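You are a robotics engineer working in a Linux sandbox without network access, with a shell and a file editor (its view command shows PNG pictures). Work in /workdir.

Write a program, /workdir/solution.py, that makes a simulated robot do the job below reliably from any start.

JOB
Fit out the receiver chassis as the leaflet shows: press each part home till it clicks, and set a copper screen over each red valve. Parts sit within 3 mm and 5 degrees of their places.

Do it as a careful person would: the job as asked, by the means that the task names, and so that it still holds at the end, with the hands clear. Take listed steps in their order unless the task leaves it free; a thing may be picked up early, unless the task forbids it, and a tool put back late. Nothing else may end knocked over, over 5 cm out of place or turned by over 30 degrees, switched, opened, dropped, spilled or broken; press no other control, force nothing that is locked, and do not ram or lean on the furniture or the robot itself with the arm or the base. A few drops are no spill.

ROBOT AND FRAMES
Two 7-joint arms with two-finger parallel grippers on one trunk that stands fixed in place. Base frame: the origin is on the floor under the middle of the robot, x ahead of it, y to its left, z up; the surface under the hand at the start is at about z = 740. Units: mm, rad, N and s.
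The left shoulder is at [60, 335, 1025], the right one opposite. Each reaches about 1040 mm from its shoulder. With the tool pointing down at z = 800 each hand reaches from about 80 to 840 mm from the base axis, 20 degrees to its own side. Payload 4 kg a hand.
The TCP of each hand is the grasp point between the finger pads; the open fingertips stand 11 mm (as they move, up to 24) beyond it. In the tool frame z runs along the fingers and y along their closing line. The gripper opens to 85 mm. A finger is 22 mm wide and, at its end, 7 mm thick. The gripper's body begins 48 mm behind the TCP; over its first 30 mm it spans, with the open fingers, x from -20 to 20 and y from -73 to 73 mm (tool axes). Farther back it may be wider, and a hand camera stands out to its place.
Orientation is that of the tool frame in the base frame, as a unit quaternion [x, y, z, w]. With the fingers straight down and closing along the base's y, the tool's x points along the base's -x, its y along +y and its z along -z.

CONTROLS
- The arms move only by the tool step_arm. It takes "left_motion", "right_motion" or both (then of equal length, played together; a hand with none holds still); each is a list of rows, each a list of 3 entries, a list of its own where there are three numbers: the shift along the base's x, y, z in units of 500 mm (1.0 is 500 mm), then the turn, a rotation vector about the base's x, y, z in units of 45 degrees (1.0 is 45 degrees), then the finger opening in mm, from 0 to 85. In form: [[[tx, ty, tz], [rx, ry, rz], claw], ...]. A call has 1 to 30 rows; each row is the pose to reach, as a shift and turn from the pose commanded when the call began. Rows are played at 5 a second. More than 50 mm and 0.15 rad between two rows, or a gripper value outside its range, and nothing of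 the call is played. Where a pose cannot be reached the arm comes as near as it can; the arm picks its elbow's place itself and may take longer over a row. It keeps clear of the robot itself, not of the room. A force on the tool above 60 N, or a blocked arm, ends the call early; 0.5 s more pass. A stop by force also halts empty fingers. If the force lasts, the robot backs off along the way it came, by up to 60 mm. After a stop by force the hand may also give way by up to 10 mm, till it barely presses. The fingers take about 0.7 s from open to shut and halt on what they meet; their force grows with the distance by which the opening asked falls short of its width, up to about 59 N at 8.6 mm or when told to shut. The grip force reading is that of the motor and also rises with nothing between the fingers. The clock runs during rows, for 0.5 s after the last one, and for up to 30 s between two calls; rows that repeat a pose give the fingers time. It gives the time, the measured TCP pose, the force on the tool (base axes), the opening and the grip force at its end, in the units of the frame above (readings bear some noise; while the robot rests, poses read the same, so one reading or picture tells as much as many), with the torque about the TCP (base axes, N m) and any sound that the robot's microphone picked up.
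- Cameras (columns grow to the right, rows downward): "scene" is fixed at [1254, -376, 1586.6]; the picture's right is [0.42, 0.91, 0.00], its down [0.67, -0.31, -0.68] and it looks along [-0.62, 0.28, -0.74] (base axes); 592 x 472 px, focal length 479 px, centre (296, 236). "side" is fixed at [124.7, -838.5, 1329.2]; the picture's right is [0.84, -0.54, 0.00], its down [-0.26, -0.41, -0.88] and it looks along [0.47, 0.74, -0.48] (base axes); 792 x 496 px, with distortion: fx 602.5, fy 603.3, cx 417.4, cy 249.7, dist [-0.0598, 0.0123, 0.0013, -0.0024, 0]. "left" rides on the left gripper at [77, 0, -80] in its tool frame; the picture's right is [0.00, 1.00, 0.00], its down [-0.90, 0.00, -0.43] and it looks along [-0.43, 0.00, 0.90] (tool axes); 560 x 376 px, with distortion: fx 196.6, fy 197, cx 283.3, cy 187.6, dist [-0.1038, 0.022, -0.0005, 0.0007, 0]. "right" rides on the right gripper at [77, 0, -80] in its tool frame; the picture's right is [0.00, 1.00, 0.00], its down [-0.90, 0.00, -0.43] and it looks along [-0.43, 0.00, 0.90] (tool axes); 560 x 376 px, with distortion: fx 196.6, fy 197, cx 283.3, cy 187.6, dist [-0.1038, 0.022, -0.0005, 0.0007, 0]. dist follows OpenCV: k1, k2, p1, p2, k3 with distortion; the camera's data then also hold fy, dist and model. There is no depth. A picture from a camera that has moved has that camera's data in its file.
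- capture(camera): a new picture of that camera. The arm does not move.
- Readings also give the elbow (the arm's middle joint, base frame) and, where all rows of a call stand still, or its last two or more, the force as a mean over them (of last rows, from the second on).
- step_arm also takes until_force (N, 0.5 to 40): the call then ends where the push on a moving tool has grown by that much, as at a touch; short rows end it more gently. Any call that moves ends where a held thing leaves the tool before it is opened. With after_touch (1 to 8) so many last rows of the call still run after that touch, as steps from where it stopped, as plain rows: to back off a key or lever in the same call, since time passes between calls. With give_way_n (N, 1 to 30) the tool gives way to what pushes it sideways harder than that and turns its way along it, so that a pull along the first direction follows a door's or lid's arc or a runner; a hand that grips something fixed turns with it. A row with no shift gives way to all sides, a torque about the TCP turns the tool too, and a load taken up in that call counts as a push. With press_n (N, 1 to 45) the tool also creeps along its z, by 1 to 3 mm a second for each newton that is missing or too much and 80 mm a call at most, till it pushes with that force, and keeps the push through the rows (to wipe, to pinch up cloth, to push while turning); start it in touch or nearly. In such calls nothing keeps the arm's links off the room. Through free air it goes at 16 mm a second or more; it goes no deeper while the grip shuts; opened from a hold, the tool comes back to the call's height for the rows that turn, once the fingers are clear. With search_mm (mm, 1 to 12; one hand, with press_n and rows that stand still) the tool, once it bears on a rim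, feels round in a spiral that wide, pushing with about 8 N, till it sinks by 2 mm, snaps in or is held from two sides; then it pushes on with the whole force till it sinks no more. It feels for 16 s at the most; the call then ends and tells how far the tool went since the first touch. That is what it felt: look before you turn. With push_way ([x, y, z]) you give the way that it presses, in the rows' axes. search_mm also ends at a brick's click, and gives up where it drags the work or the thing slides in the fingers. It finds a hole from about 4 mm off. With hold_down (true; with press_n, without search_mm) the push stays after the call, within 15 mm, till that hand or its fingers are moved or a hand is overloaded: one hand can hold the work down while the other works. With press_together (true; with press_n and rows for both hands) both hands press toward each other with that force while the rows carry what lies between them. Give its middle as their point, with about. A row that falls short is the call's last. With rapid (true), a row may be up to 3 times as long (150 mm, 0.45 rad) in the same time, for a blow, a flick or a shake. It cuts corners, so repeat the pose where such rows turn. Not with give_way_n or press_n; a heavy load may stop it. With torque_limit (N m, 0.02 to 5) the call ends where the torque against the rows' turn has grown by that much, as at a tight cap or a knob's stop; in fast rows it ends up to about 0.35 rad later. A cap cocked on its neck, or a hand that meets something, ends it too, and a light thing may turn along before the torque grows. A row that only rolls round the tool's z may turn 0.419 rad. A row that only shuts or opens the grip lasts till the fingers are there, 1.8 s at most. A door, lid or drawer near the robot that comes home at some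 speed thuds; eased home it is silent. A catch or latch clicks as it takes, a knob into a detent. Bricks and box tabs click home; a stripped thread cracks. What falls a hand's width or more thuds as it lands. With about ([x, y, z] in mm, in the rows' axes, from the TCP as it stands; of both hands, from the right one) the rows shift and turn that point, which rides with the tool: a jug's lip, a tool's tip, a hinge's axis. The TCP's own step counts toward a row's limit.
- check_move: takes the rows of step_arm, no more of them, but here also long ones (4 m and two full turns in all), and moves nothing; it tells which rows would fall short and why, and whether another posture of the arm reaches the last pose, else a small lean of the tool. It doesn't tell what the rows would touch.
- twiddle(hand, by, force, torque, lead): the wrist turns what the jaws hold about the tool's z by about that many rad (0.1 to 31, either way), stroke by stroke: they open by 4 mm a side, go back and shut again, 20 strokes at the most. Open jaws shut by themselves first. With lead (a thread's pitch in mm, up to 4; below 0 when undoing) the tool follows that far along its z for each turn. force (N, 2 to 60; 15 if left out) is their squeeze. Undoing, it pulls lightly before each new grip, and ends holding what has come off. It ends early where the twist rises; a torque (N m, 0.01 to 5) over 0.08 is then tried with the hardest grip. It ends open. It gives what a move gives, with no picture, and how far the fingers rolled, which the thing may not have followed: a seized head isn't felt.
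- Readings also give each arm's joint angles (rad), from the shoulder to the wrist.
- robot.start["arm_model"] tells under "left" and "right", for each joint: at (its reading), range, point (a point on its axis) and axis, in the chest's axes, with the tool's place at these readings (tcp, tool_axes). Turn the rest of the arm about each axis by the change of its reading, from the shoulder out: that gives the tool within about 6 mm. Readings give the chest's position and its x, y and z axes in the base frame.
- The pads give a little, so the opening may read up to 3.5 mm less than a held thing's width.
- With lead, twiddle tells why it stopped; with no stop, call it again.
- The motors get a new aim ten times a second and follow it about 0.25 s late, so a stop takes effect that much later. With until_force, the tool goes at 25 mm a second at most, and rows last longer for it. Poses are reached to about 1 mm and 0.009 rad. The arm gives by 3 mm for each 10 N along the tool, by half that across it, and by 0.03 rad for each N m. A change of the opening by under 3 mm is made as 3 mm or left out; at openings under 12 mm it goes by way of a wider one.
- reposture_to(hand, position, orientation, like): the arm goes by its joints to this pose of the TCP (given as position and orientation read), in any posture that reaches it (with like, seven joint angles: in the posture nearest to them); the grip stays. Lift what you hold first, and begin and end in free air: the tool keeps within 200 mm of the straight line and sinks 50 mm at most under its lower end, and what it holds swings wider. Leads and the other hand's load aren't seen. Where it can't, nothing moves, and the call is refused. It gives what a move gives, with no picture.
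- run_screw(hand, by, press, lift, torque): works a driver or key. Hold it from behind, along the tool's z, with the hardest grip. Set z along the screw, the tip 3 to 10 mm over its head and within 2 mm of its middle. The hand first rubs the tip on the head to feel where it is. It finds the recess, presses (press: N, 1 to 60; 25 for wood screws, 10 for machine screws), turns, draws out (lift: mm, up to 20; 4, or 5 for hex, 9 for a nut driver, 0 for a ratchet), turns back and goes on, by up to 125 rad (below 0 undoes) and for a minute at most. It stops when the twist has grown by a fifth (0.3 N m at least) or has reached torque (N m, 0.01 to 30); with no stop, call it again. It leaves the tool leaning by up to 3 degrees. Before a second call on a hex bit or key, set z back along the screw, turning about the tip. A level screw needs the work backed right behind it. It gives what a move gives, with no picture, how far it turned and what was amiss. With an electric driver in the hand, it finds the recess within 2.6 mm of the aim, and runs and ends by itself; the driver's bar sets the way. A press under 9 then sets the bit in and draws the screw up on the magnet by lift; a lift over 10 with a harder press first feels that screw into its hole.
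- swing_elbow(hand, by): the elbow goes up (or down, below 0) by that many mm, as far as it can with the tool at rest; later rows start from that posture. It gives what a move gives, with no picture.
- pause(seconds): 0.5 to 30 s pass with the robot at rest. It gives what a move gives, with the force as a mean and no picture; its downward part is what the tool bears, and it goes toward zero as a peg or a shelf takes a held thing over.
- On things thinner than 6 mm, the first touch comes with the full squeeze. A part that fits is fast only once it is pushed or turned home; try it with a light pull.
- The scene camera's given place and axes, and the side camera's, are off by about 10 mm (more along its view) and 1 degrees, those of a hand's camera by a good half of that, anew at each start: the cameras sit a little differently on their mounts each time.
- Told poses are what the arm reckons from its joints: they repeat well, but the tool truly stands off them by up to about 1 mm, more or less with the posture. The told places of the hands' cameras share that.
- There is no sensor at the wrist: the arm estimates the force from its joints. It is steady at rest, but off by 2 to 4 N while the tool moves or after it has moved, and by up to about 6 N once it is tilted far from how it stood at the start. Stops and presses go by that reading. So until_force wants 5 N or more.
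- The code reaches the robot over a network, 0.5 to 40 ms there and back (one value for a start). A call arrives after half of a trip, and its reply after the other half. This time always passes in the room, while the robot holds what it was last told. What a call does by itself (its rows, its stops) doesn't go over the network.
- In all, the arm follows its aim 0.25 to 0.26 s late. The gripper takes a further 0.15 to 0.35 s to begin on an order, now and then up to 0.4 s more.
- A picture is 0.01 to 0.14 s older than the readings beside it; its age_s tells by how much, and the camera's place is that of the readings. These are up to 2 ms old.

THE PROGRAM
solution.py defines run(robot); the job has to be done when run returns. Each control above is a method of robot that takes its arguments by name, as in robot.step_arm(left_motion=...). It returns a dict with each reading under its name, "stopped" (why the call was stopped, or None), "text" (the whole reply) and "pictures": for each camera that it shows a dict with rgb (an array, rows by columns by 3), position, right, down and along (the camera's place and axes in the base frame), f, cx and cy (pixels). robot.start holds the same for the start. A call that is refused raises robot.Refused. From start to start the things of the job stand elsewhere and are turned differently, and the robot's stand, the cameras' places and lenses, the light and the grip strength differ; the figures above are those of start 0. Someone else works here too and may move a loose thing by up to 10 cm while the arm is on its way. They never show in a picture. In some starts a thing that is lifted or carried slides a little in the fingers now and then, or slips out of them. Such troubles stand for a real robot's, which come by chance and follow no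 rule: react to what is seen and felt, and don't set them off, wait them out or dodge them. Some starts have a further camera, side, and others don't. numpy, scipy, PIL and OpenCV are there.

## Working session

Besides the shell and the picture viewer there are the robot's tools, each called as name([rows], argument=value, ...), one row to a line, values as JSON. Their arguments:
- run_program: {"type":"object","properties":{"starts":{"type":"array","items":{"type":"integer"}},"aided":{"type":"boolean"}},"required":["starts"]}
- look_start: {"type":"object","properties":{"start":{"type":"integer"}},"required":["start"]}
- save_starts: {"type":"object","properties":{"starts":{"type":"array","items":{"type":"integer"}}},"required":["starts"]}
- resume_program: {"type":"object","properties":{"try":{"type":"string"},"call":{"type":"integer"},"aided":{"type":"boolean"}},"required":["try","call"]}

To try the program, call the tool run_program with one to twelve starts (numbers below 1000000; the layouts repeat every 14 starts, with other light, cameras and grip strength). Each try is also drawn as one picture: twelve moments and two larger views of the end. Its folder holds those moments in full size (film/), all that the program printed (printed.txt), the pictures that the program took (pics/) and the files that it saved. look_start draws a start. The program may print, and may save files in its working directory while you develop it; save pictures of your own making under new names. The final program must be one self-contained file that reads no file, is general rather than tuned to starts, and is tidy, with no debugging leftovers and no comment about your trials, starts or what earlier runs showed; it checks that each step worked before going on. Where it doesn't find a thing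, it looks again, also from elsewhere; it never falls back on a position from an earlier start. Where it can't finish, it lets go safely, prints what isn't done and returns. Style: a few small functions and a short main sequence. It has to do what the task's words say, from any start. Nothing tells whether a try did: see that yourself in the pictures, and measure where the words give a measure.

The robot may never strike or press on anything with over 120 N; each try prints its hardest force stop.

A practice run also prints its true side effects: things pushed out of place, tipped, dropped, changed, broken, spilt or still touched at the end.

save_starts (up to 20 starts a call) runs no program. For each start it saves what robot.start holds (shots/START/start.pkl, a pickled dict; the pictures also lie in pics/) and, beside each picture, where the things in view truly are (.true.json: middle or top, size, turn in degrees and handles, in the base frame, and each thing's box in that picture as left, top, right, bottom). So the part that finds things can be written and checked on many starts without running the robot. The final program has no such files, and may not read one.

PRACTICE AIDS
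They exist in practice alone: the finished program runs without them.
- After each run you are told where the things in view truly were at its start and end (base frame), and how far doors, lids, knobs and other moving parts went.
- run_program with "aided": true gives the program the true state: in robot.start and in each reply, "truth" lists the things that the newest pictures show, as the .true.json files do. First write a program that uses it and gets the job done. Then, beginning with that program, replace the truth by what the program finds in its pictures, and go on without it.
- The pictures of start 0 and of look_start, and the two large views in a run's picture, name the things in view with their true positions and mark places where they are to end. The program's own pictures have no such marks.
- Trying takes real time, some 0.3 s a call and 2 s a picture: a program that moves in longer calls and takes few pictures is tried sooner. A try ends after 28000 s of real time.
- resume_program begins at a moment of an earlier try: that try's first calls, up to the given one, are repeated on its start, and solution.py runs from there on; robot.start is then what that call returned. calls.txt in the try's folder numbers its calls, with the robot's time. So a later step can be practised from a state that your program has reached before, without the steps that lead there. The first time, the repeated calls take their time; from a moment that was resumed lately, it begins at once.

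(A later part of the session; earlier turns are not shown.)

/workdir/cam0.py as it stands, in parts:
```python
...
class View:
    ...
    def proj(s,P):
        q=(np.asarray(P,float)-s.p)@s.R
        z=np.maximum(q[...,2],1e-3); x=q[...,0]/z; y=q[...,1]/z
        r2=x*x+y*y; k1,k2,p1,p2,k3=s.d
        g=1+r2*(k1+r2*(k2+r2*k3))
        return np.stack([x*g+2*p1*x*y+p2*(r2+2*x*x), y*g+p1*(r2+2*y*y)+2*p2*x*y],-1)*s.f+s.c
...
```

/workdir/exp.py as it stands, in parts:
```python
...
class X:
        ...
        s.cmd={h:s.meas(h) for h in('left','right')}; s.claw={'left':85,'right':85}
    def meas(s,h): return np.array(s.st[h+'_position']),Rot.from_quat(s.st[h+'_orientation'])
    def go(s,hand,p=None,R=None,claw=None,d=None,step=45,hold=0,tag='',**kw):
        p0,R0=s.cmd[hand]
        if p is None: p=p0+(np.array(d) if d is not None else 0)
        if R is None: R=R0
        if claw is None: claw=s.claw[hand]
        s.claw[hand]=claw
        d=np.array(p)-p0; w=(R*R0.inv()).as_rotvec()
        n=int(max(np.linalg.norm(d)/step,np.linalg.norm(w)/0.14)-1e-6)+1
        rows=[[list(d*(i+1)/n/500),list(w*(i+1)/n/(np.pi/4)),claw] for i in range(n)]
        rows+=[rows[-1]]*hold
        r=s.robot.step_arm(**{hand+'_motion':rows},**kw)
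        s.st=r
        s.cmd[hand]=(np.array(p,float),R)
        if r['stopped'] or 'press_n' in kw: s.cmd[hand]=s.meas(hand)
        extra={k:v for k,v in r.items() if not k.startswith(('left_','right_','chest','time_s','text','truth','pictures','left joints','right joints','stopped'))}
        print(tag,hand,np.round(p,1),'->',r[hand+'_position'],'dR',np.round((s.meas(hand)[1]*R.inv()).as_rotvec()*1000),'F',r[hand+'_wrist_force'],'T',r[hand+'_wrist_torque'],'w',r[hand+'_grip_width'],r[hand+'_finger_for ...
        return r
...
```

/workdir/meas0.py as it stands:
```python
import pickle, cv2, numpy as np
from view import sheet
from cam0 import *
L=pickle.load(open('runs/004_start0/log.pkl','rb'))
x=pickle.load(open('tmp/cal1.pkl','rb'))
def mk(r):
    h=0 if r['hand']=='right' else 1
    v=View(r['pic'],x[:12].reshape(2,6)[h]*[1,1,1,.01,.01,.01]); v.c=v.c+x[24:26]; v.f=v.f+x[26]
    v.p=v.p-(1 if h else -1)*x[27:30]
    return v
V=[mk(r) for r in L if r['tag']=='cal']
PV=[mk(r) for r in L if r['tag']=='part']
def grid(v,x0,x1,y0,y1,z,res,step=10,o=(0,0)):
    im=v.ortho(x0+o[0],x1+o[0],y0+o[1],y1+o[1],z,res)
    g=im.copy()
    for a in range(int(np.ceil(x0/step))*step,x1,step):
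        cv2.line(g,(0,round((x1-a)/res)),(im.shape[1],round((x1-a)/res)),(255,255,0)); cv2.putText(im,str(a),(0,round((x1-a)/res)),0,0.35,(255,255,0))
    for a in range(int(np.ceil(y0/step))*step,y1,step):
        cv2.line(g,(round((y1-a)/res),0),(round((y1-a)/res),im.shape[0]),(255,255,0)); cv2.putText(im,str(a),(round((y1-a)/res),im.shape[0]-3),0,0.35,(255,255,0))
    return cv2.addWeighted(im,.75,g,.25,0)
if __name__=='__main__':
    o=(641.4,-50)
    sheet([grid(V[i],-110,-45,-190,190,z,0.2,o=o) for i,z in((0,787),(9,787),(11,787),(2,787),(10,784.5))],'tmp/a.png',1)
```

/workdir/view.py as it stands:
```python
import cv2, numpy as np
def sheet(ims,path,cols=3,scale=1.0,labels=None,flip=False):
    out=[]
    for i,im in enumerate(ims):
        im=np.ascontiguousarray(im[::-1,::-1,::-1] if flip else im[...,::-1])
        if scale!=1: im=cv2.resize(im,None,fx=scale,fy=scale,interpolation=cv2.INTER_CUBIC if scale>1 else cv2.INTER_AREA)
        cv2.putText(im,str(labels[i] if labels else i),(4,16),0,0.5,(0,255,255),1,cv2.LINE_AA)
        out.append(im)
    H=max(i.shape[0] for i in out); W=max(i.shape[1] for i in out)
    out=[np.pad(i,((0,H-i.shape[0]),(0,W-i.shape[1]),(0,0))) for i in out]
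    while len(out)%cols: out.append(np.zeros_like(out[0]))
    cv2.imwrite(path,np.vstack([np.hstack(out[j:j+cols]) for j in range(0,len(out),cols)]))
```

```bash
cd /workdir; d=$(ls -d runs/* | tail -1); echo $d; cat $d/printed.txt | cut -c1-330
```

```text
runs/005_start0
 right [ 420 -330 1050] -> [419.6, -329.8, 1050.5] dR [ 4. -2.  0.] F [0.2, 1.1, 0.3] T [-0.26, 0.16, -0.09] w 85.0 0.1 None 1.4 {}
 left [480  60 800] -> [480.2, 60.5, 799.8] dR [-0. -4.  4.] F [-1.1, 0.8, -0.6] T [-0.12, -0.09, 0.07] w 0.0 46.3 None 4.1 {}
 left [480  60 770] -> [479.8, 59.8, 769.6] dR [-0. -2.  4.] F [-0.2, -1.3, 0.3] T [0.1, 0.02, 0.12] w 0.0 46.6 None 5.0 {}
table left [480  60 750] -> [479.7, 60.0, 764.4] dR [-0. -2.  4.] F [0.2, -0.3, 0.6] T [0.1, 0.09, 0.26] w 0.0 47.2 stopped in row 6 (left hand): the force on the tool changed by as much as was asked; the commanded pose now lies on the row's line, as far along as the tool got 6.7 {}
 left [480  60 850] -> [480.1, 60.6, 849.7] dR [-0.  2. -0.] F [-0.1, 0.4, -1.7] T [0.15, 0.04, 0.04] w 0.0 47.8 None 7.6 {}
 left [608  60 850] -> [608.3, 60.2, 849.1] dR [-0. 10. -2.] F [-1.3, 0.6, -1.3] T [-0.22, -0.01, 0.12] w 0.0 47.1 None 8.7 {}
 left [608  60 815] -> [608.3, 60.0, 816.3] dR [ 0.  2. -2.] F [0.4, -0.5, -1.0] T [0.22, 0.13, -0.04] w 0.0 46.8 None 9.4 {}
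chassis left [608  60 795] -> [608.2, 60.1, 808.5] dR [ 2.  4. -2.] F [0.2, 1.0, 1.6] T [0.0, 0.11, 0.18] w 0.0 46.9 stopped in row 6 (left hand): the force on the tool changed by as much as was asked; the commanded pose now lies on the row's line, as far along as the tool got 11.1 {}
 left [608  60 900] -> [607.7, 60.0, 900.0] dR [-2. -2.  0.] F [0.2, -0.6, -0.1] T [0.21, -0.03, 0.09] w 49.9 0.0 None 12.2 {}
 left [627 200 900] -> [626.8, 199.9, 900.2] dR [-3.  0. -1.] F [0.6, -1.7, 1.3] T [0.33, 0.13, -0.04] w 49.9 0.1 None 15.2 {}
 left [627 200 828] -> [626.7, 200.0, 827.6] dR [ 0.  0. -6.] F [-0.1, 0.2, 0.1] T [-0.05, -0.05, 0.25] w 49.9 0.2 None 16.3 {}
 left [627. 200. 828.] -> [626.7, 200.0, 827.9] dR [ 0.  0. -6.] F [0.1, 0.3, 0.8] T [-0.04, -0.06, 0.25] w 30.8 59.0 None 18.1 {}
   truth [([684.0, 273.0, 763.0], -38.0, 90), ([627.0, 200.0, 790.0], -90.0, 1)]
 left [627 200 900] -> [626.9, 200.2, 900.4] dR [ 0.  0. -6.] F [0.0, -0.6, 0.0] T [0.19, 0.22, 0.08] w 30.8 58.9 None 19.2 {}
   truth [([684.0, 273.0, 763.0], -38.0, 90), ([627.0, 200.0, 863.0], -90.0, 1)]
   truth [([684.0, 273.0, 763.0], -38.0, 90), ([627.0, 200.0, 863.0], -90.0, 1)]
 left [642.   39.7 900. ] -> [642.1, 40.1, 899.9] dR [ 3. -0. -6.] F [-0.8, 1.1, -0.9] T [-0.06, 0.04, 0.14] w 30.8 58.3 None 20.6 {}
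 left [642.   39.7 878. ] -> [641.1, 39.4, 877.6] dR [ 0.  0. -6.] F [0.7, 0.1, -0.9] T [0.18, 0.15, 0.32] w 30.8 59.0 None 21.7 {}
   truth [([684.0, 273.0, 763.0], -38.0, 90), ([641.0, 39.0, 840.0], -90.0, 1)]
in left [642.   39.7 876.5] -> [641.3, 39.5, 876.4] dR [ 0.  0. -6.] F [0.5, -0.1, -0.1] T [0.15, 0.12, 0.34] w 30.8 58.4 None 22.5 {}
in left [642.   39.7 875. ] -> [642.0, 39.0, 874.5] dR [ 0.  0. -6.] F [0.7, 0.0, 1.1] T [-0.04, 0.12, 0.33] w 30.8 59.5 None 23.2 {}
in left [642.   39.7 873.5] -> [642.2, 39.6, 873.6] dR [ 0.  0. -6.] F [0.4, 0.2, 0.1] T [-0.02, 0.0, 0.17] w 30.8 59.0 None 23.9 {}
in left [642.   39.7 872. ] -> [641.7, 39.7, 872.6] dR [ 0.  3. -6.] F [-1.3, 0.3, 2.0] T [0.14, 0.01, 0.08] w 30.8 58.7 None 24.6 {}
in left [642.   39.7 870.5] -> [641.7, 39.6, 871.5] dR [ 0.  3. -6.] F [-0.4, 0.0, 3.8] T [0.16, 0.05, 0.1] w 30.8 59.0 None 25.3 {}
in left [642.   39.7 869. ] -> [641.6, 39.6, 871.0] dR [ 0.  0. -6.] F [-0.4, -0.5, 4.8] T [0.31, 0.06, 0.07] w 30.8 58.6 None 26.0 {}
in left [642.   39.7 867.5] -> [641.6, 39.8, 870.6] dR [ 0.  0. -6.] F [-0.6, -0.4, 5.8] T [0.29, 0.03, 0.08] w 30.8 58.6 None 26.8 {}
in left [642.   39.7 866. ] -> [641.6, 39.8, 870.4] dR [ 0.  0. -6.] F [-0.9, -0.1, 7.3] T [0.31, 0.09, 0.08] w 30.8 58.4 None 27.5 {}
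in left [642.   39.7 864.5] -> [641.6, 39.8, 868.9] dR [ 0.  0. -6.] F [-1.6, 0.0, 8.0] T [0.39, 0.01, 0.05] w 30.8 58.4 None 28.2 {}
in left [642.   39.7 863. ] -> [641.5, 39.8, 868.7] dR [ 0.  0. -6.] F [-2.0, 0.3, 9.5] T [0.38, 0.04, 0.06] w 30.8 58.5 None 28.9 {}
in left [642.   39.7 861.5] -> [641.6, 39.8, 868.4] dR [ 0.  0. -6.] F [-2.4, 0.6, 10.6] T [0.38, 0.05, 0.04] w 30.8 58.9 None 29.6 {}
in left [642.   39.7 860. ] -> [641.7, 39.8, 867.9] dR [ 0.  0. -6.] F [-2.8, 0.8, 12.1] T [0.4, 0.09, 0.05] w 30.8 58.8 None 30.3 {}
in left [642.   39.7 858.5] -> [641.7, 39.7, 867.5] dR [ 0.  0. -6.] F [-3.3, 1.3, 13.4] T [0.39, 0.1, 0.06] w 30.8 59.0 None 31.1 {}
in left [642.   39.7 857. ] -> [642.0, 39.8, 863.5] dR [ 0.  0. -6.] F [-2.9, 0.7, 10.0] T [0.28, 0.03, 0.08] w 30.8 58.4 None 31.8 {'heard': 'snap'}
in left [642.   39.7 855.5] -> [642.1, 39.9, 863.4] dR [ 0.  3. -6.] F [-4.1, 1.2, 12.0] T [0.27, 0.08, 0.08] w 30.8 58.8 None 32.5 {}
in left [642.   39.7 854. ] -> [642.1, 39.9, 863.4] dR [ 0.  3. -6.] F [-4.9, 1.6, 14.5] T [0.28, 0.16, 0.06] w 30.8 58.5 None 33.2 {}
in left [642.   39.7 852.5] -> [642.2, 39.9, 863.4] dR [-1.  1. -6.] F [-5.2, 1.8, 16.0] T [0.3, 0.19, 0.06] w 30.8 58.6 None 33.9 {}
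   truth [([684.0, 273.0, 763.0], -38.0, 90), ([642.0, 40.0, 826.0], -90.0, 0)]
 left [642.   39.7 857.5] -> [642.2, 39.9, 863.4] dR [-1.  1. -6.] F [-3.1, 0.7, 9.7] T [0.25, 0.14, 0.08] w 30.8 58.8 None 34.7 {}
 left [642.   39.7 857.5] -> [642.0, 39.9, 863.3] dR [-1.  1. -6.] F [-1.5, -0.4, 0.7] T [0.2, -0.12, 0.06] w 45.2 0.1 None 36.2 {}
 left [642.   39.7 917.5] -> [641.7, 39.4, 917.4] dR [-1.  1. -6.] F [-0.4, 0.4, -1.4] T [0.06, 0.06, 0.1] w 60.1 0.1 None 37.1 {}
   truth [([684.0, 273.0, 763.0], -38.0, 90), ([642.0, 40.0, 826.0], -90.0, 0)]
 left [797  44 900] -> [797.5, 43.6, 899.0] dR [-2. -1. -2.] F [-1.6, 1.3, 0.4] T [-0.37, -0.03, -0.03] w 60.1 0.0 None 40.2 {}
 left [797  44 790] -> [795.0, 44.1, 796.4] dR [-3. 11. -4.] F [-5.2, 3.3, 9.9] T [0.27, 1.09, -0.16] w 60.1 0.0 None 41.3 {}
 left [788.   47.  767.5] -> [791.2, 43.8, 790.4] dR [-8. 45. -3.] F [2.0, 0.7, 23.3] T [0.57, 2.46, 0.02] w 60.1 0.0 None 42.2 {}
 left [788.   47.  767.5] -> [790.9, 44.0, 789.8] dR [-5. 50. -5.] F [3.8, 0.7, 23.2] T [0.61, 2.71, 0.14] w 0.0 41.5 None 43.9 {}
   truth [([798.0, 38.0, 751.0], 152.0, 0)]
 left [788.   47.  917.5] -> [787.5, 47.0, 917.7] dR [ 1.  0. -4.] F [-1.1, 1.0, -0.8] T [-0.04, -0.08, -0.04] w 0.0 40.5 None 45.5 {}
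   truth [([794.0, 41.0, 751.0], 152.0, 0)]
   truth [([794.0, 41.0, 751.0], 152.0, 0)]
 left [566.   30.7 917. ] -> [565.5, 30.9, 917.6] dR [ 0. -5. -2.] F [-1.5, 1.5, 0.0] T [-0.08, -0.09, -0.25] w 0.0 41.1 None 47.2 {}
 left [566.   36.7 832. ] -> [565.4, 36.7, 832.2] dR [-1. -4. -4.] F [-0.5, 1.3, -0.3] T [-0.04, -0.08, -0.16] w 0.0 40.8 None 48.3 {}
   truth [([794.0, 41.0, 751.0], 152.0, 0)]
off6 left [566.   36.7 805. ] -> [565.9, 36.8, 822.9] dR [-2. -3. -2.] F [-0.8, 1.9, 0.4] T [-0.08, -0.05, -0.15] w 0.0 40.9 stopped in row 8 (left hand): the force on the tool changed by as much as was asked; the commanded pose now lies on the row's line, as far along as the tool got 50.6 {}
   truth [([794.0, 41.0, 751.0], 152.0, 0)]
 left [566.   34.7 832. ] -> [565.9, 34.7, 831.7] dR [ 0.  2. -2.] F [-1.1, 1.6, 0.9] T [-0.04, 0.05, -0.25] w 0.0 41.2 None 51.5 {}
   truth [([794.0, 41.0, 751.0], 152.0, 0)]
off4 left [566.   34.7 805. ] -> [566.5, 34.4, 823.8] dR [2. 2. 0.] F [0.2, 1.8, 0.9] T [-0.02, 0.2, -0.15] w 0.0 40.7 stopped in row 8 (left hand): the force on the tool changed by as much as was asked; the commanded pose now lies on the row's line, as far along as the tool got 53.7 {}
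   truth [([794.0, 41.0, 751.0], 152.0, 0)]
 left [566.   33.7 832. ] -> [565.2, 34.0, 831.8] dR [-2. -0. -2.] F [0.0, 1.4, 0.1] T [-0.07, -0.07, -0.19] w 0.0 40.6 None 54.7 {}
   truth [([794.0, 41.0, 751.0], 152.0, 0)]
off3 left [566.   33.7 805. ] -> [565.8, 33.9, 823.8] dR [-0. -2.  0.] F [-0.3, 2.2, 1.4] T [-0.04, 0.08, -0.32] w 0.0 41.1 stopped in row 8 (left hand): the force on the tool changed by as much as was asked; the commanded pose now lies on the row's line, as far along as the tool got 56.9 {}
   truth [([794.0, 41.0, 751.0], 152.0, 0)]
 left [566.   32.7 832. ] -> [565.6, 32.6, 831.7] dR [-2.  2. -3.] F [0.0, 1.1, -0.7] T [0.06, 0.03, -0.17] w 0.0 40.9 None 57.9 {}
   truth [([794.0, 41.0, 751.0], 152.0, 0)]
off2 left [566.   32.7 805. ] -> [565.7, 32.4, 824.1] dR [-2.  2. -3.] F [-2.5, 1.3, 0.3] T [0.09, -0.25, 0.04] w 0.0 41.1 stopped in row 7 (left hand): the force on the tool changed by as much as was asked; the commanded pose now lies on the row's line, as far along as the tool got 59.9 {}
   truth [([794.0, 41.0, 751.0], 152.0, 0)]
 left [566.   31.7 832. ] -> [566.3, 32.1, 831.9] dR [ 2. -2.  3.] F [0.6, 1.2, -1.1] T [0.02, 0.14, -0.18] w 0.0 41.5 None 60.9 {}
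   truth [([794.0, 41.0, 751.0], 152.0, 0)]
off1 left [566.   31.7 805. ] -> [566.1, 32.2, 824.0] dR [0. 0. 0.] F [-1.0, 1.6, -0.1] T [-0.03, -0.15, 0.14] w 0.0 40.6 stopped in row 8 (left hand): the force on the tool changed by as much as was asked; the commanded pose now lies on the row's line, as far along as the tool got 63.0 {}
   truth [([794.0, 41.0, 751.0], 152.0, 0)]
in left [566.1  32.2 822.5] -> [566.3, 32.3, 824.0] dR [ 2. -2.  3.] F [-1.5, 2.3, 2.9] T [-0.08, -0.13, 0.14] w 0.0 40.9 None 63.7 {}
in left [566.1  32.2 821. ] -> [566.2, 32.3, 824.0] dR [-0. -4.  2.] F [-2.4, 2.7, 4.5] T [-0.06, -0.15, 0.14] w 0.0 41.2 None 64.4 {}
in left [566.1  32.2 819.5] -> [566.2, 32.3, 824.0] dR [-0. -4.  2.] F [-2.8, 3.0, 6.1] T [-0.05, -0.13, 0.15] w 0.0 41.4 None 65.2 {}
in left [566.1  32.2 818. ] -> [566.2, 32.3, 823.9] dR [-1. -6.  2.] F [-4.0, 3.8, 9.2] T [-0.06, -0.11, 0.13] w 0.0 41.3 None 65.9 {}
in left [566.1  32.2 816.5] -> [566.2, 32.3, 823.9] dR [-3. -8.  2.] F [-4.7, 4.1, 10.8] T [-0.05, -0.13, 0.13] w 0.0 41.3 None 66.6 {}
in left [566.1  32.2 815. ] -> [566.2, 32.3, 823.8] dR [-3. -8.  2.] F [-5.7, 5.0, 13.9] T [-0.04, -0.1, 0.14] w 0.0 40.6 None 67.3 {}
in left [566.1  32.2 813.5] -> [566.2, 32.3, 823.8] dR [-4. -8.  2.] F [-6.2, 5.5, 15.5] T [-0.03, -0.1, 0.13] w 0.0 41.5 None 68.0 {}
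in left [566.1  32.2 812. ] -> [566.1, 32.4, 823.8] dR [ -5. -12.   4.] F [-7.4, 6.4, 18.3] T [-0.03, -0.14, 0.15] w 0.0 40.8 None 68.7 {}
in left [566.1  32.2 810.5] -> [566.1, 32.4, 823.8] dR [ -5. -12.   4.] F [-8.1, 7.0, 20.1] T [-0.01, -0.14, 0.14] w 0.0 40.9 None 69.4 {}
in left [566.1  32.2 809. ] -> [566.1, 32.4, 823.7] dR [ -5. -14.   4.] F [-9.1, 7.8, 23.1] T [-0.04, -0.16, 0.15] w 0.0 40.8 None 70.2 {}
in left [566.1  32.2 807.5] -> [566.1, 32.4, 823.7] dR [ -5. -14.   4.] F [-9.4, 8.2, 24.8] T [-0.05, -0.11, 0.14] w 0.0 40.7 None 70.9 {}
in left [566.1  32.2 806. ] -> [566.1, 32.4, 823.6] dR [ -7. -16.   2.] F [-10.4, 8.4, 27.5] T [-0.03, -0.12, 0.15] w 0.0 41.0 None 71.6 {}
in left [566.1  32.2 804.5] -> [566.0, 32.4, 823.6] dR [ -7. -18.   4.] F [-11.4, 8.7, 29.5] T [-0.03, -0.13, 0.16] w 0.0 40.7 None 72.3 {}
in left [566.1  32.2 803. ] -> [566.0, 32.4, 823.6] dR [ -9. -18.   4.] F [-12.2, 9.2, 32.3] T [-0.05, -0.12, 0.14] w 0.0 40.9 None 73.0 {}
in left [566.1  32.2 801.5] -> [566.0, 32.4, 823.6] dR [ -9. -18.   4.] F [-13.2, 9.5, 34.3] T [-0.02, -0.14, 0.15] w 0.0 48.5 None 73.7 {}
in left [566.1  32.2 800. ] -> [566.0, 32.4, 823.5] dR [-11. -21.   1.] F [-14.2, 10.5, 37.1] T [-0.05, -0.1, 0.14] w 0.0 48.8 None 74.4 {}
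in left [566.1  32.2 798.5] -> [565.9, 32.4, 823.5] dR [ -9. -24.   2.] F [-15.0, 10.9, 38.8] T [-0.01, -0.12, 0.16] w 0.0 48.6 None 75.2 {}
   truth [([794.0, 41.0, 751.0], 152.0, 0)]
 left [566.1  32.2 803.5] -> [566.0, 32.4, 823.6] dR [ -7. -18.   2.] F [-11.8, 9.1, 31.3] T [-0.05, -0.12, 0.14] w 0.0 40.8 None 75.9 {}
 left [566.1  32.2 803.5] -> [566.2, 32.7, 824.0] dR [ -7. -18.   2.] F [-1.1, 2.2, -0.9] T [-0.16, -0.18, -0.01] w 55.0 0.0 None 78.2 {}
 left [566.1  32.2 863.5] -> [566.2, 32.3, 863.6] dR [ 1. -2.  4.] F [0.2, 1.5, -1.1] T [-0.03, -0.12, -0.36] w 60.1 0.0 None 79.1 {}
   truth [([794.0, 41.0, 751.0], 152.0, 0)]
```

```bash
cd /workdir
cat > m2.py <<'E'
from meas0 import *
def cut(v,c,ang,half=(55,25),res=0.15,step=5):
    a=np.radians(ang); u=np.array([np.cos(a),np.sin(a),0]); c=np.array(c,float)
    d=c-v.p; w=np.cross(u,d); w/=np.linalg.norm(w)
    A,B=np.meshgrid(np.arange(-half[0],half[0],res),np.arange(-half[1],half[1],res))
    uv=v.proj(c+A[...,None]*u+B[...,None]*w).astype(np.float32)
    im=cv2.remap(v.rgb,uv[...,0],uv[...,1],cv2.INTER_CUBIC); g=im.copy()
    for t in range(-half[0]//step*step,half[0],step):
        cv2.line(g,(round((t+half[0])/res),0),(round((t+half[0])/res),im.shape[0]),(0,255,255)); 
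        if t%10==0: cv2.putText(im,str(t),(round((t+half[0])/res),im.shape[0]-3),0,0.35,(0,0,255))
    for t in range(-half[1]//step*step,half[1],step):
        cv2.line(g,(0,round((t+half[1])/res)),(im.shape[1],round((t+half[1])/res)),(0,255,255)); cv2.putText(im,str(t),(0,round((t+half[1])/res)),0,0.35,(0,0,255))
    return cv2.addWeighted(im,.8,g,.2,0)
if __name__=='__main__':
  sheet([cut(PV[3],(534,-353,763.5),-11),cut(PV[1],(534,-353,763.5),-11),cut(PV[2],(585,-462,763.5),-12),cut(PV[9],(661,476,755.5),-52),
       cut(PV[8],(570,367,763),87),cut(PV[10],(731,169,763),-32),cut(PV[10],(682,275,763.5),35),cut(PV[3],(477,-201,755),-70),
       cut(PV[0],(620,-302,756),-90),cut(PV[4],(783,-290,750),-70),],'tmp/a.png',2)
E
python3 m2.py
```

```text
(no output)
```

View /workdir/tmp/a.png

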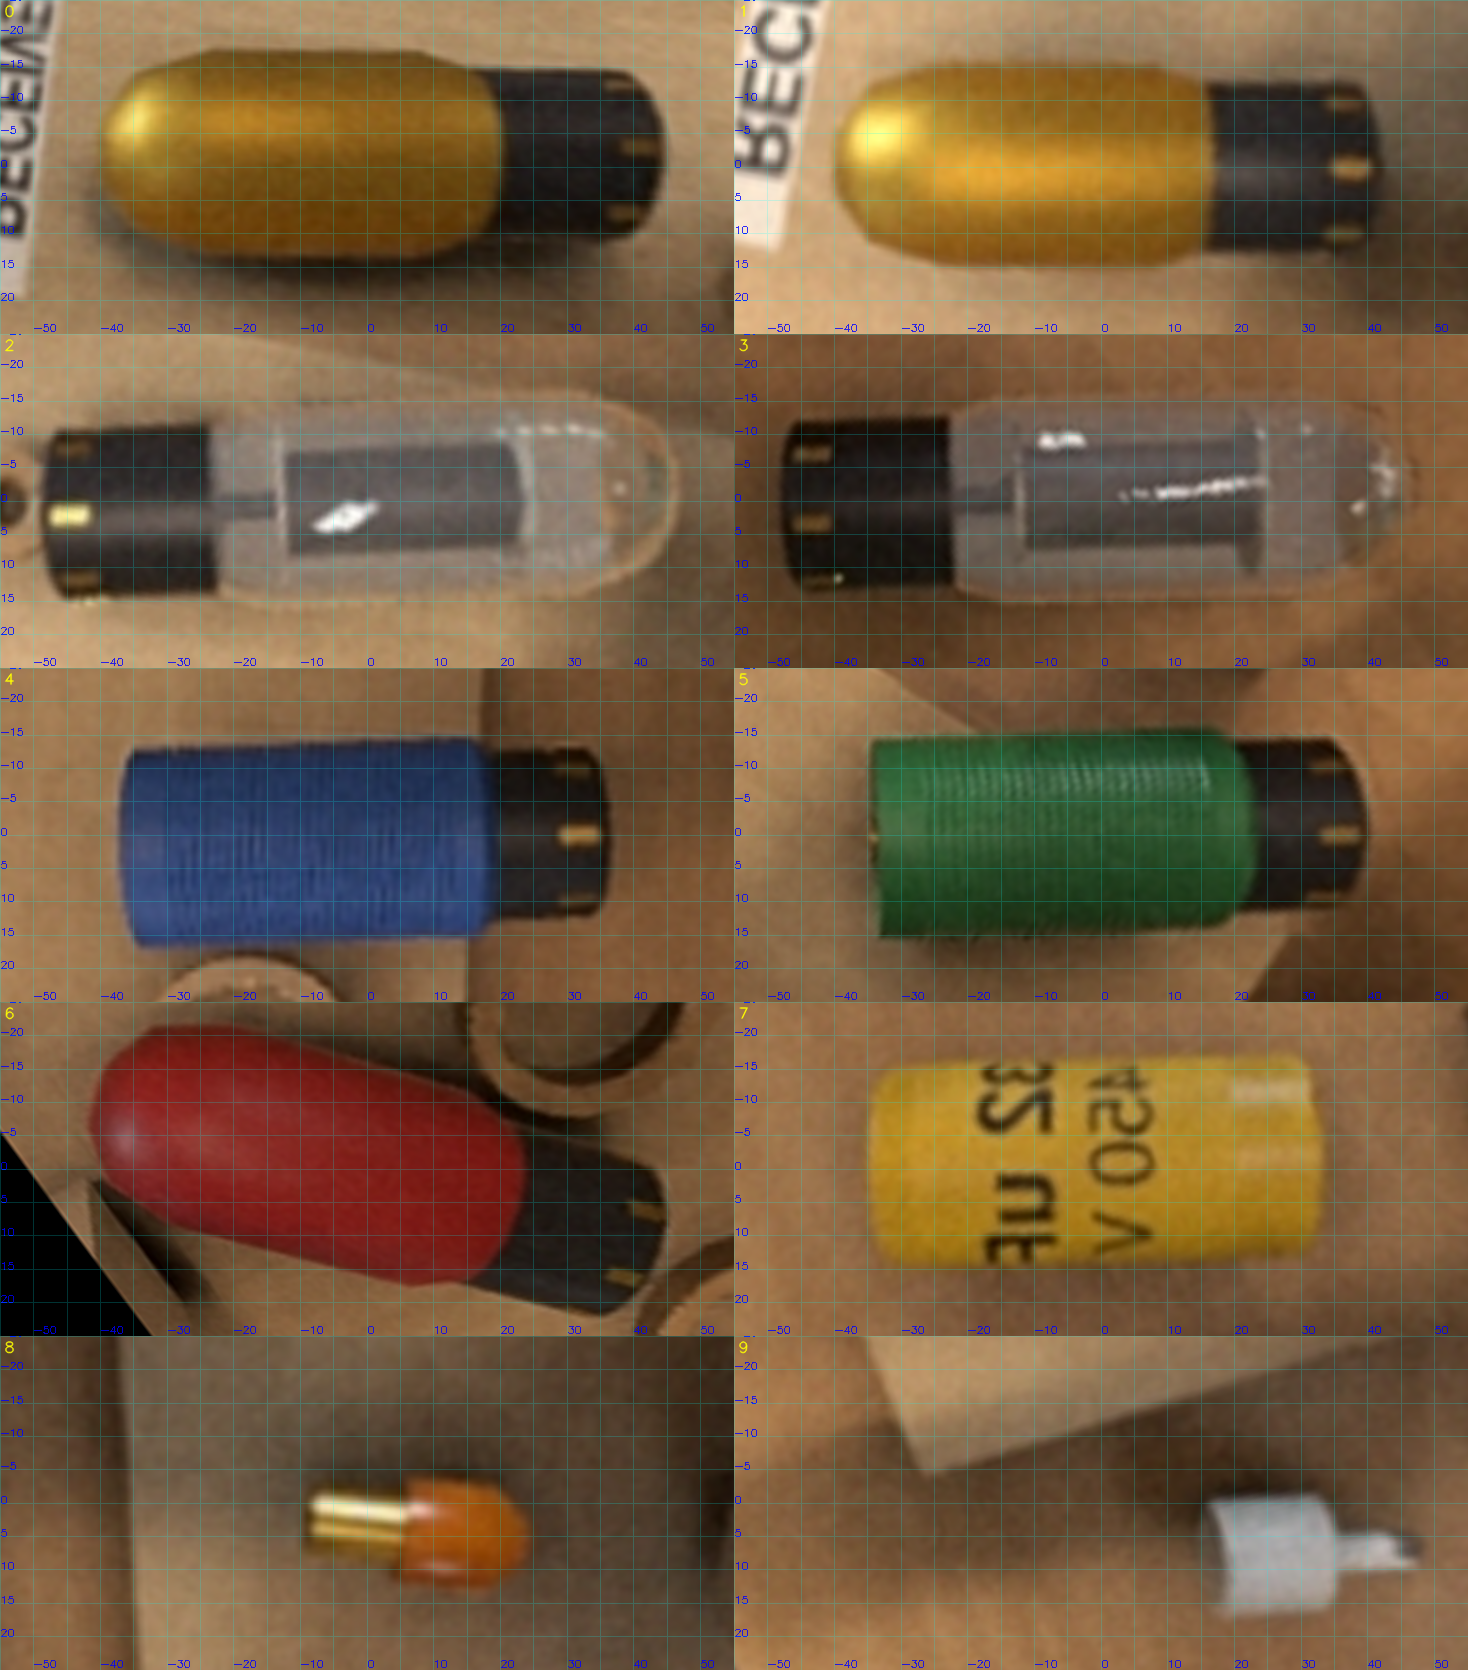

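```bash
cd /workdir; cat > m3.py <<'E'
import pickle, cv2, numpy as np, os
from view import sheet
from cam0 import *
def plane(v,p,R,ax,res=0.5,lo=(-130,-340),hi=(130,40)):
    A,B=np.meshgrid(np.arange(lo[0],hi[0],res),np.arange(lo[1],hi[1],res))
    uv=v.proj(p+A[...,None]*R[:,ax]+B[...,None]*R[:,2]).astype(np.float32)
    im=cv2.remap(v.rgb,uv[...,0],uv[...,1],cv2.INTER_CUBIC); im=(255*(im/255.)**0.6).astype(np.uint8); g=im.copy()
    for t in range(-120,hi[0],20):
        cv2.line(g,(round((t-lo[0])/res),0),(round((t-lo[0])/res),im.shape[0]),(0,255,255)); cv2.putText(im,str(t),(round((t-lo[0])/res),im.shape[0]-3),0,0.35,(0,0,255))
    for t in range(lo[1],hi[1],20):
        cv2.line(g,(0,round((t-lo[1])/res)),(im.shape[1],round((t-lo[1])/res)),(0,255,255)); cv2.putText(im,str(t),(0,round((t-lo[1])/res)),0,0.35,(0,0,255))
    return cv2.addWeighted(im,.8,g,.2,0)
c=[]
for i in sorted(map(int,os.listdir('shots'))):
    s=pickle.load(open(f'shots/{i}/start.pkl','rb'))
    for cam in('side','scene'):
        v=View(s['pictures'][cam])
        for h in('left','right'):
            p=np.array(s[h+'_position']); R=Rot.from_quat(s[h+'_orientation']).as_matrix()
            uv=v.proj([p,p-R[:,2]*170])
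            if (uv>0).all() and (uv<v.rgb.shape[1::-1]).all():
                d=(p-R[:,2]*80-v.p); n=np.linalg.norm(d); d=abs(d@R/n)
                c.append((d[1],d[0],v.f[0]/n,i,cam,h,v,p,R))
c.sort(key=lambda t:-t[0]**3*t[2]); a=c[:3]
c.sort(key=lambda t:-t[1]**3*t[2]); b=c[:2]
print([t[:6] for t in a+b])
L=pickle.load(open('runs/004_start0/log.pkl','rb')); G=[r for r in L if r['tag']=='grip']
from meas0 import mk
ims=[plane(t[6],t[7],t[8],0) for t in a]
for k in (2,3,4):
    r=G[k]; ims.append(plane(mk(r),np.array(r['st']['right_position']),Rot.from_quat(r['st']['right_orientation']).as_matrix(),1))
sheet(ims,'tmp/a.png',3)
E
python3 m3.py
```

```text
[(np.float64(0.9334182289963202), np.float64(0.35732899051339007), np.float64(0.7929704764352148), 23, 'side', 'right'), (np.float64(0.9874925737461359), np.float64(0.12807436198513825), np.float64(0.5806156661025419), 20, 'side', 'left'), (np.float64(0.8819971412767788), np.float64(0.38506069884649924), np.float64(0.7850472924918137), 777777, 'side', 'left'), (np.float64(0.29981009979504153), np.float64(0.8619206458986792), np.float64(0.5528478325463351), 6, 'scene', 'right'), (np.float64(0.3586574504520759), np.float64(0.7872902769201288), np.float64(0.724127345325543), 40, 'scene', 'left')]
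```

View /workdir/tmp/a.png

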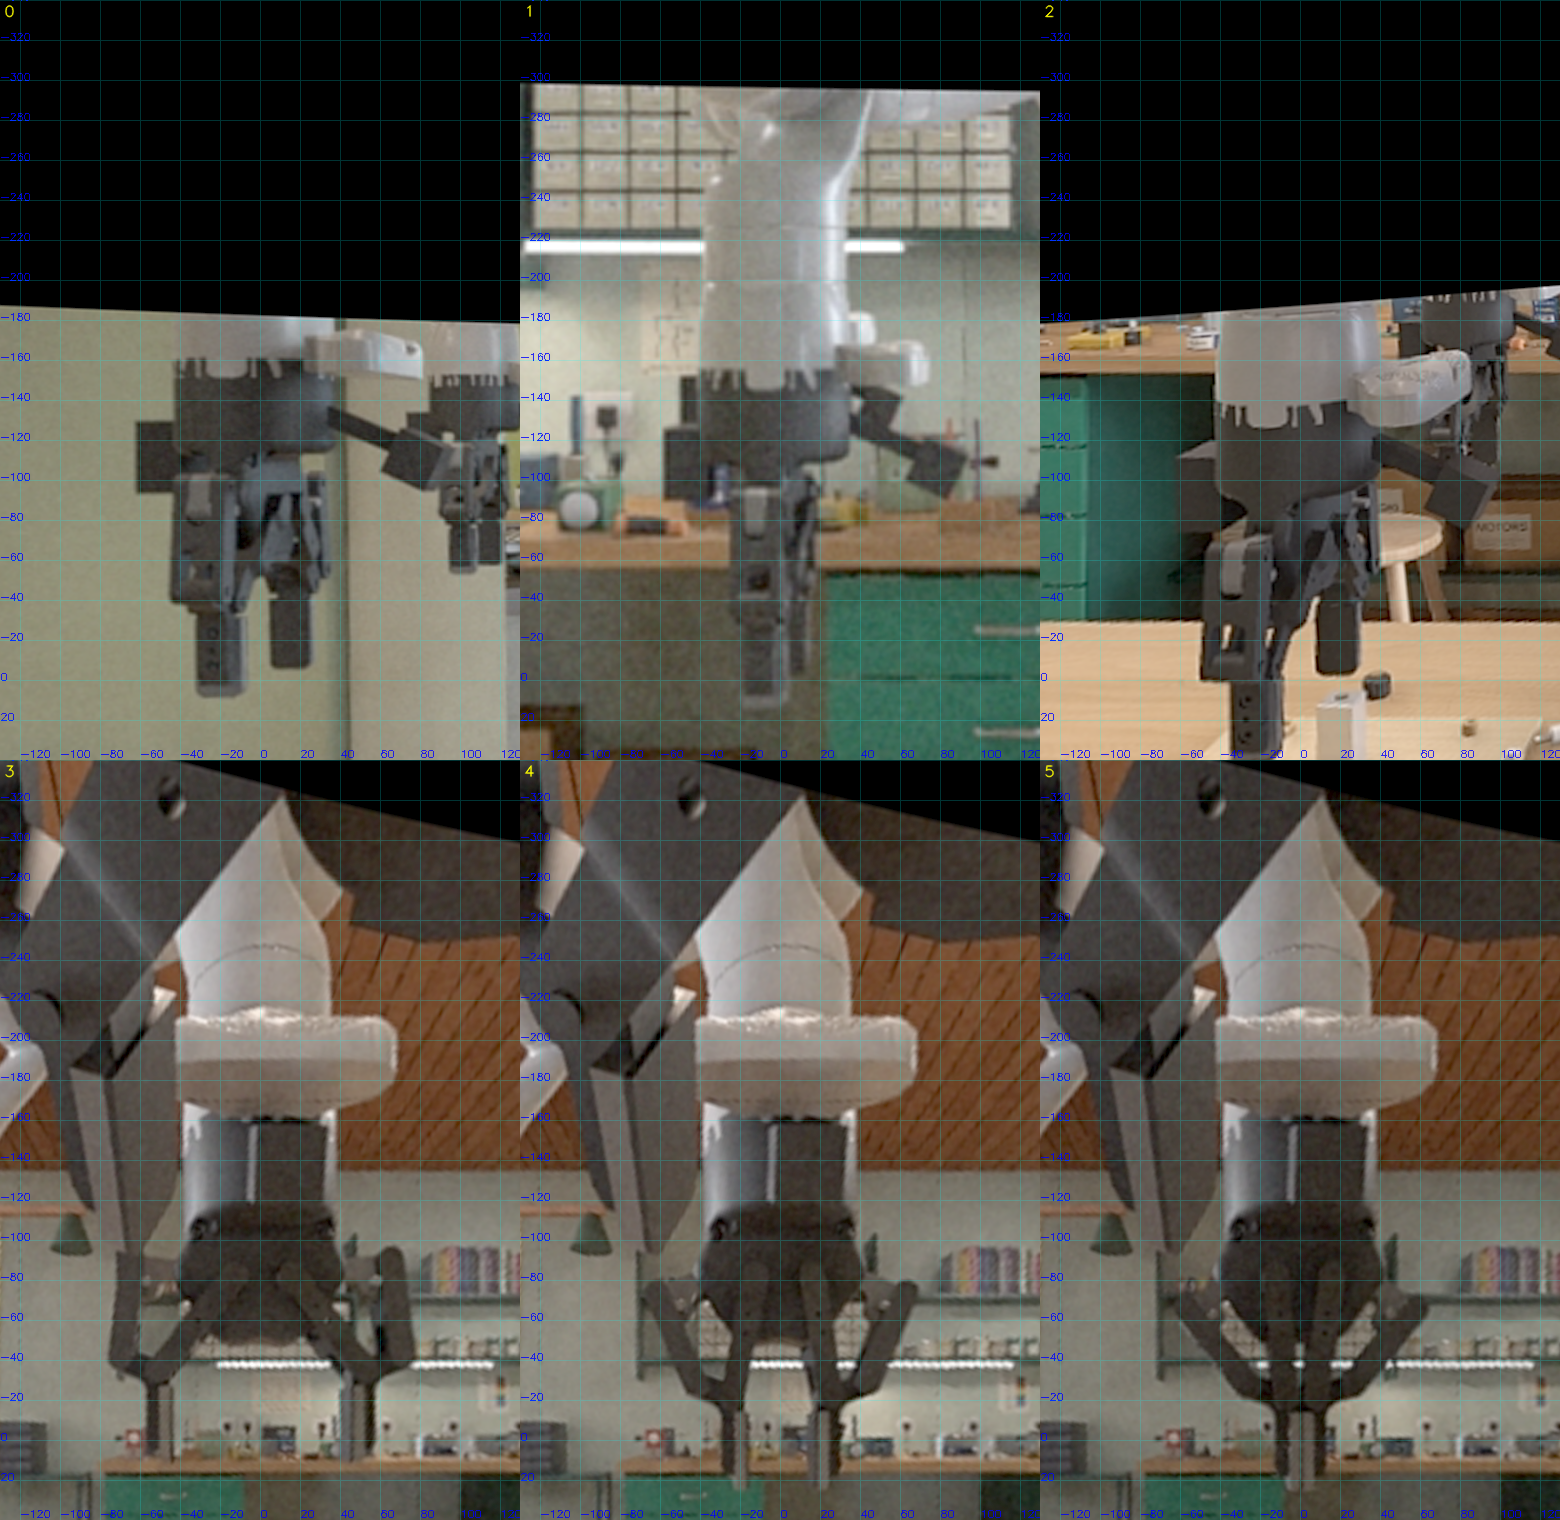

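```bash
cd /workdir; cat > kin0.py <<'E'
import numpy as np
from scipy.spatial.transform import Rotation as Rot
UPPER,FORE,WRIST=420.8,314.4,309.5
SIGN={'left':np.array([-1,1,1,1,1,1,1]),'right':np.array([1,1,-1,1,-1,1,-1])}
SH={'left':np.array([60,330,1025.]),'right':np.array([60,-330,1025.])}
def rz(a):
    c,s,o=np.cos(a),np.sin(a),np.zeros_like(a); return np.stack([c,-s,o,s,c,o,o,o,o+1],-1).reshape(np.shape(a)+(3,3))
def ry(a):
    c,s,o=np.cos(a),np.sin(a),np.zeros_like(a); return np.stack([c,o,s,o,o+1,o,-s,o,c],-1).reshape(np.shape(a)+(3,3))
def fk(h,q,off=(11.8,12.8)):
    a=np.asarray(q)*SIGN[h]
    A=rz(a[...,0])@ry(a[...,1]); B=A@rz(a[...,2])@ry(a[...,3]); C=B@rz(a[...,4])@ry(a[...,5])@rz(a[...,6])
    e=SH[h]+A@[0,off[0],UPPER]; w=e+B@[0,off[1],FORE]
    return w+C[...,2]*WRIST,C,e,w
if __name__=='__main__':
    import pickle
    np.set_printoptions(suppress=True,precision=3)
    L=pickle.load(open('runs/004_start0/log.pkl','rb'))
    for r in L[::3]:
        for h in('left','right'):
            s=r['st']; p,C,e,w=fk(h,s[h+'_joint angles'])
            print(h,p-s[h+'_position'],Rot.from_matrix(C.T@Rot.from_quat(s[h+'_orientation']).as_matrix()).as_rotvec(),e-s[h+'_elbow'])
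E
python3 kin0.py
```

```text
left [-0.101 24.694 -5.607] [ 0.001 -0.002  3.141] [ 0.433  6.109 -1.387]
right [-3.259 22.786 -0.009] [-0.003  0.001 -3.14 ] [ 0.07  19.594 -4.111]
left [-0.001 24.594 -5.607] [ 0.001 -0.002  3.141] [ 0.433  6.109 -1.387]
right [-6.282 21.751  0.172] [ 0.001 -0.003 -3.14 ] [-3.366 17.751 -1.848]
left [-0.001 24.694 -5.607] [ 0.001 -0.002  3.141] [ 0.433  6.109 -1.387]
right [-4.61  23.034  0.173] [-0.001  0.    -3.14 ] [-0.98  18.469 -2.832]
left [-0.101 24.594 -5.607] [ 0.001 -0.002  3.141] [ 0.433  5.809 -1.387]
right [-4.316 22.587 -0.484] [-0.005  0.    -3.141] [-2.309 19.279 -4.931]
left [-0.101 24.694 -5.607] [ 0.001 -0.002  3.141] [ 0.433  6.809 -1.487]
right [10.318 20.246  0.841] [-0.003 -0.002  3.141] [ 9.951 17.304 -4.411]
left [-0.001 24.794 -5.607] [ 0.001 -0.002  3.141] [ 0.133  6.709 -1.387]
right [ 8.771 22.491  0.053] [0.003 0.002 3.141] [ 9.189 17.611 -4.285]
left [12.99  21.056 -9.489] [-0.002  0.003  3.141] [ 3.367  5.087 -2.121]
right [16.656 16.821  0.496] [-0.     0.001 -3.14 ] [19.096 12.473 -2.923]
left [10.907 23.053  0.642] [-0.001  0.001  3.139] [2.986 5.785 0.013]
right [16.556 16.821  0.496] [-0.     0.001 -3.14 ] [19.096 12.473 -2.923]
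left [ 13.236  18.316 -10.967] [ 0.    -0.001  3.141] [ 3.286  4.075 -2.097]
right [16.602 16.128  0.171] [-0.001  0.002 -3.141] [19.096 12.473 -2.923]
left [  5.193  18.439 -17.092] [0.001 0.001 3.14 ] [ 1.488  4.215 -4.227]
right [16.602 16.028  0.271] [-0.001  0.002 -3.141] [19.096 12.473 -2.923]
left [  7.467  17.871 -15.255] [-0.001 -0.002  3.141] [ 1.339  4.366 -3.928]
right [16.602 16.028  0.171] [-0.001  0.002 -3.141] [19.096 12.473 -2.923]
left [  3.73  -25.035  -1.602] [-0.001 -0.001  3.142] [ 1.247 -5.852 -0.338]
right [-3.788 23.265  0.101] [-0.001 -0.     3.142] [-0.025 19.406 -3.065]
```

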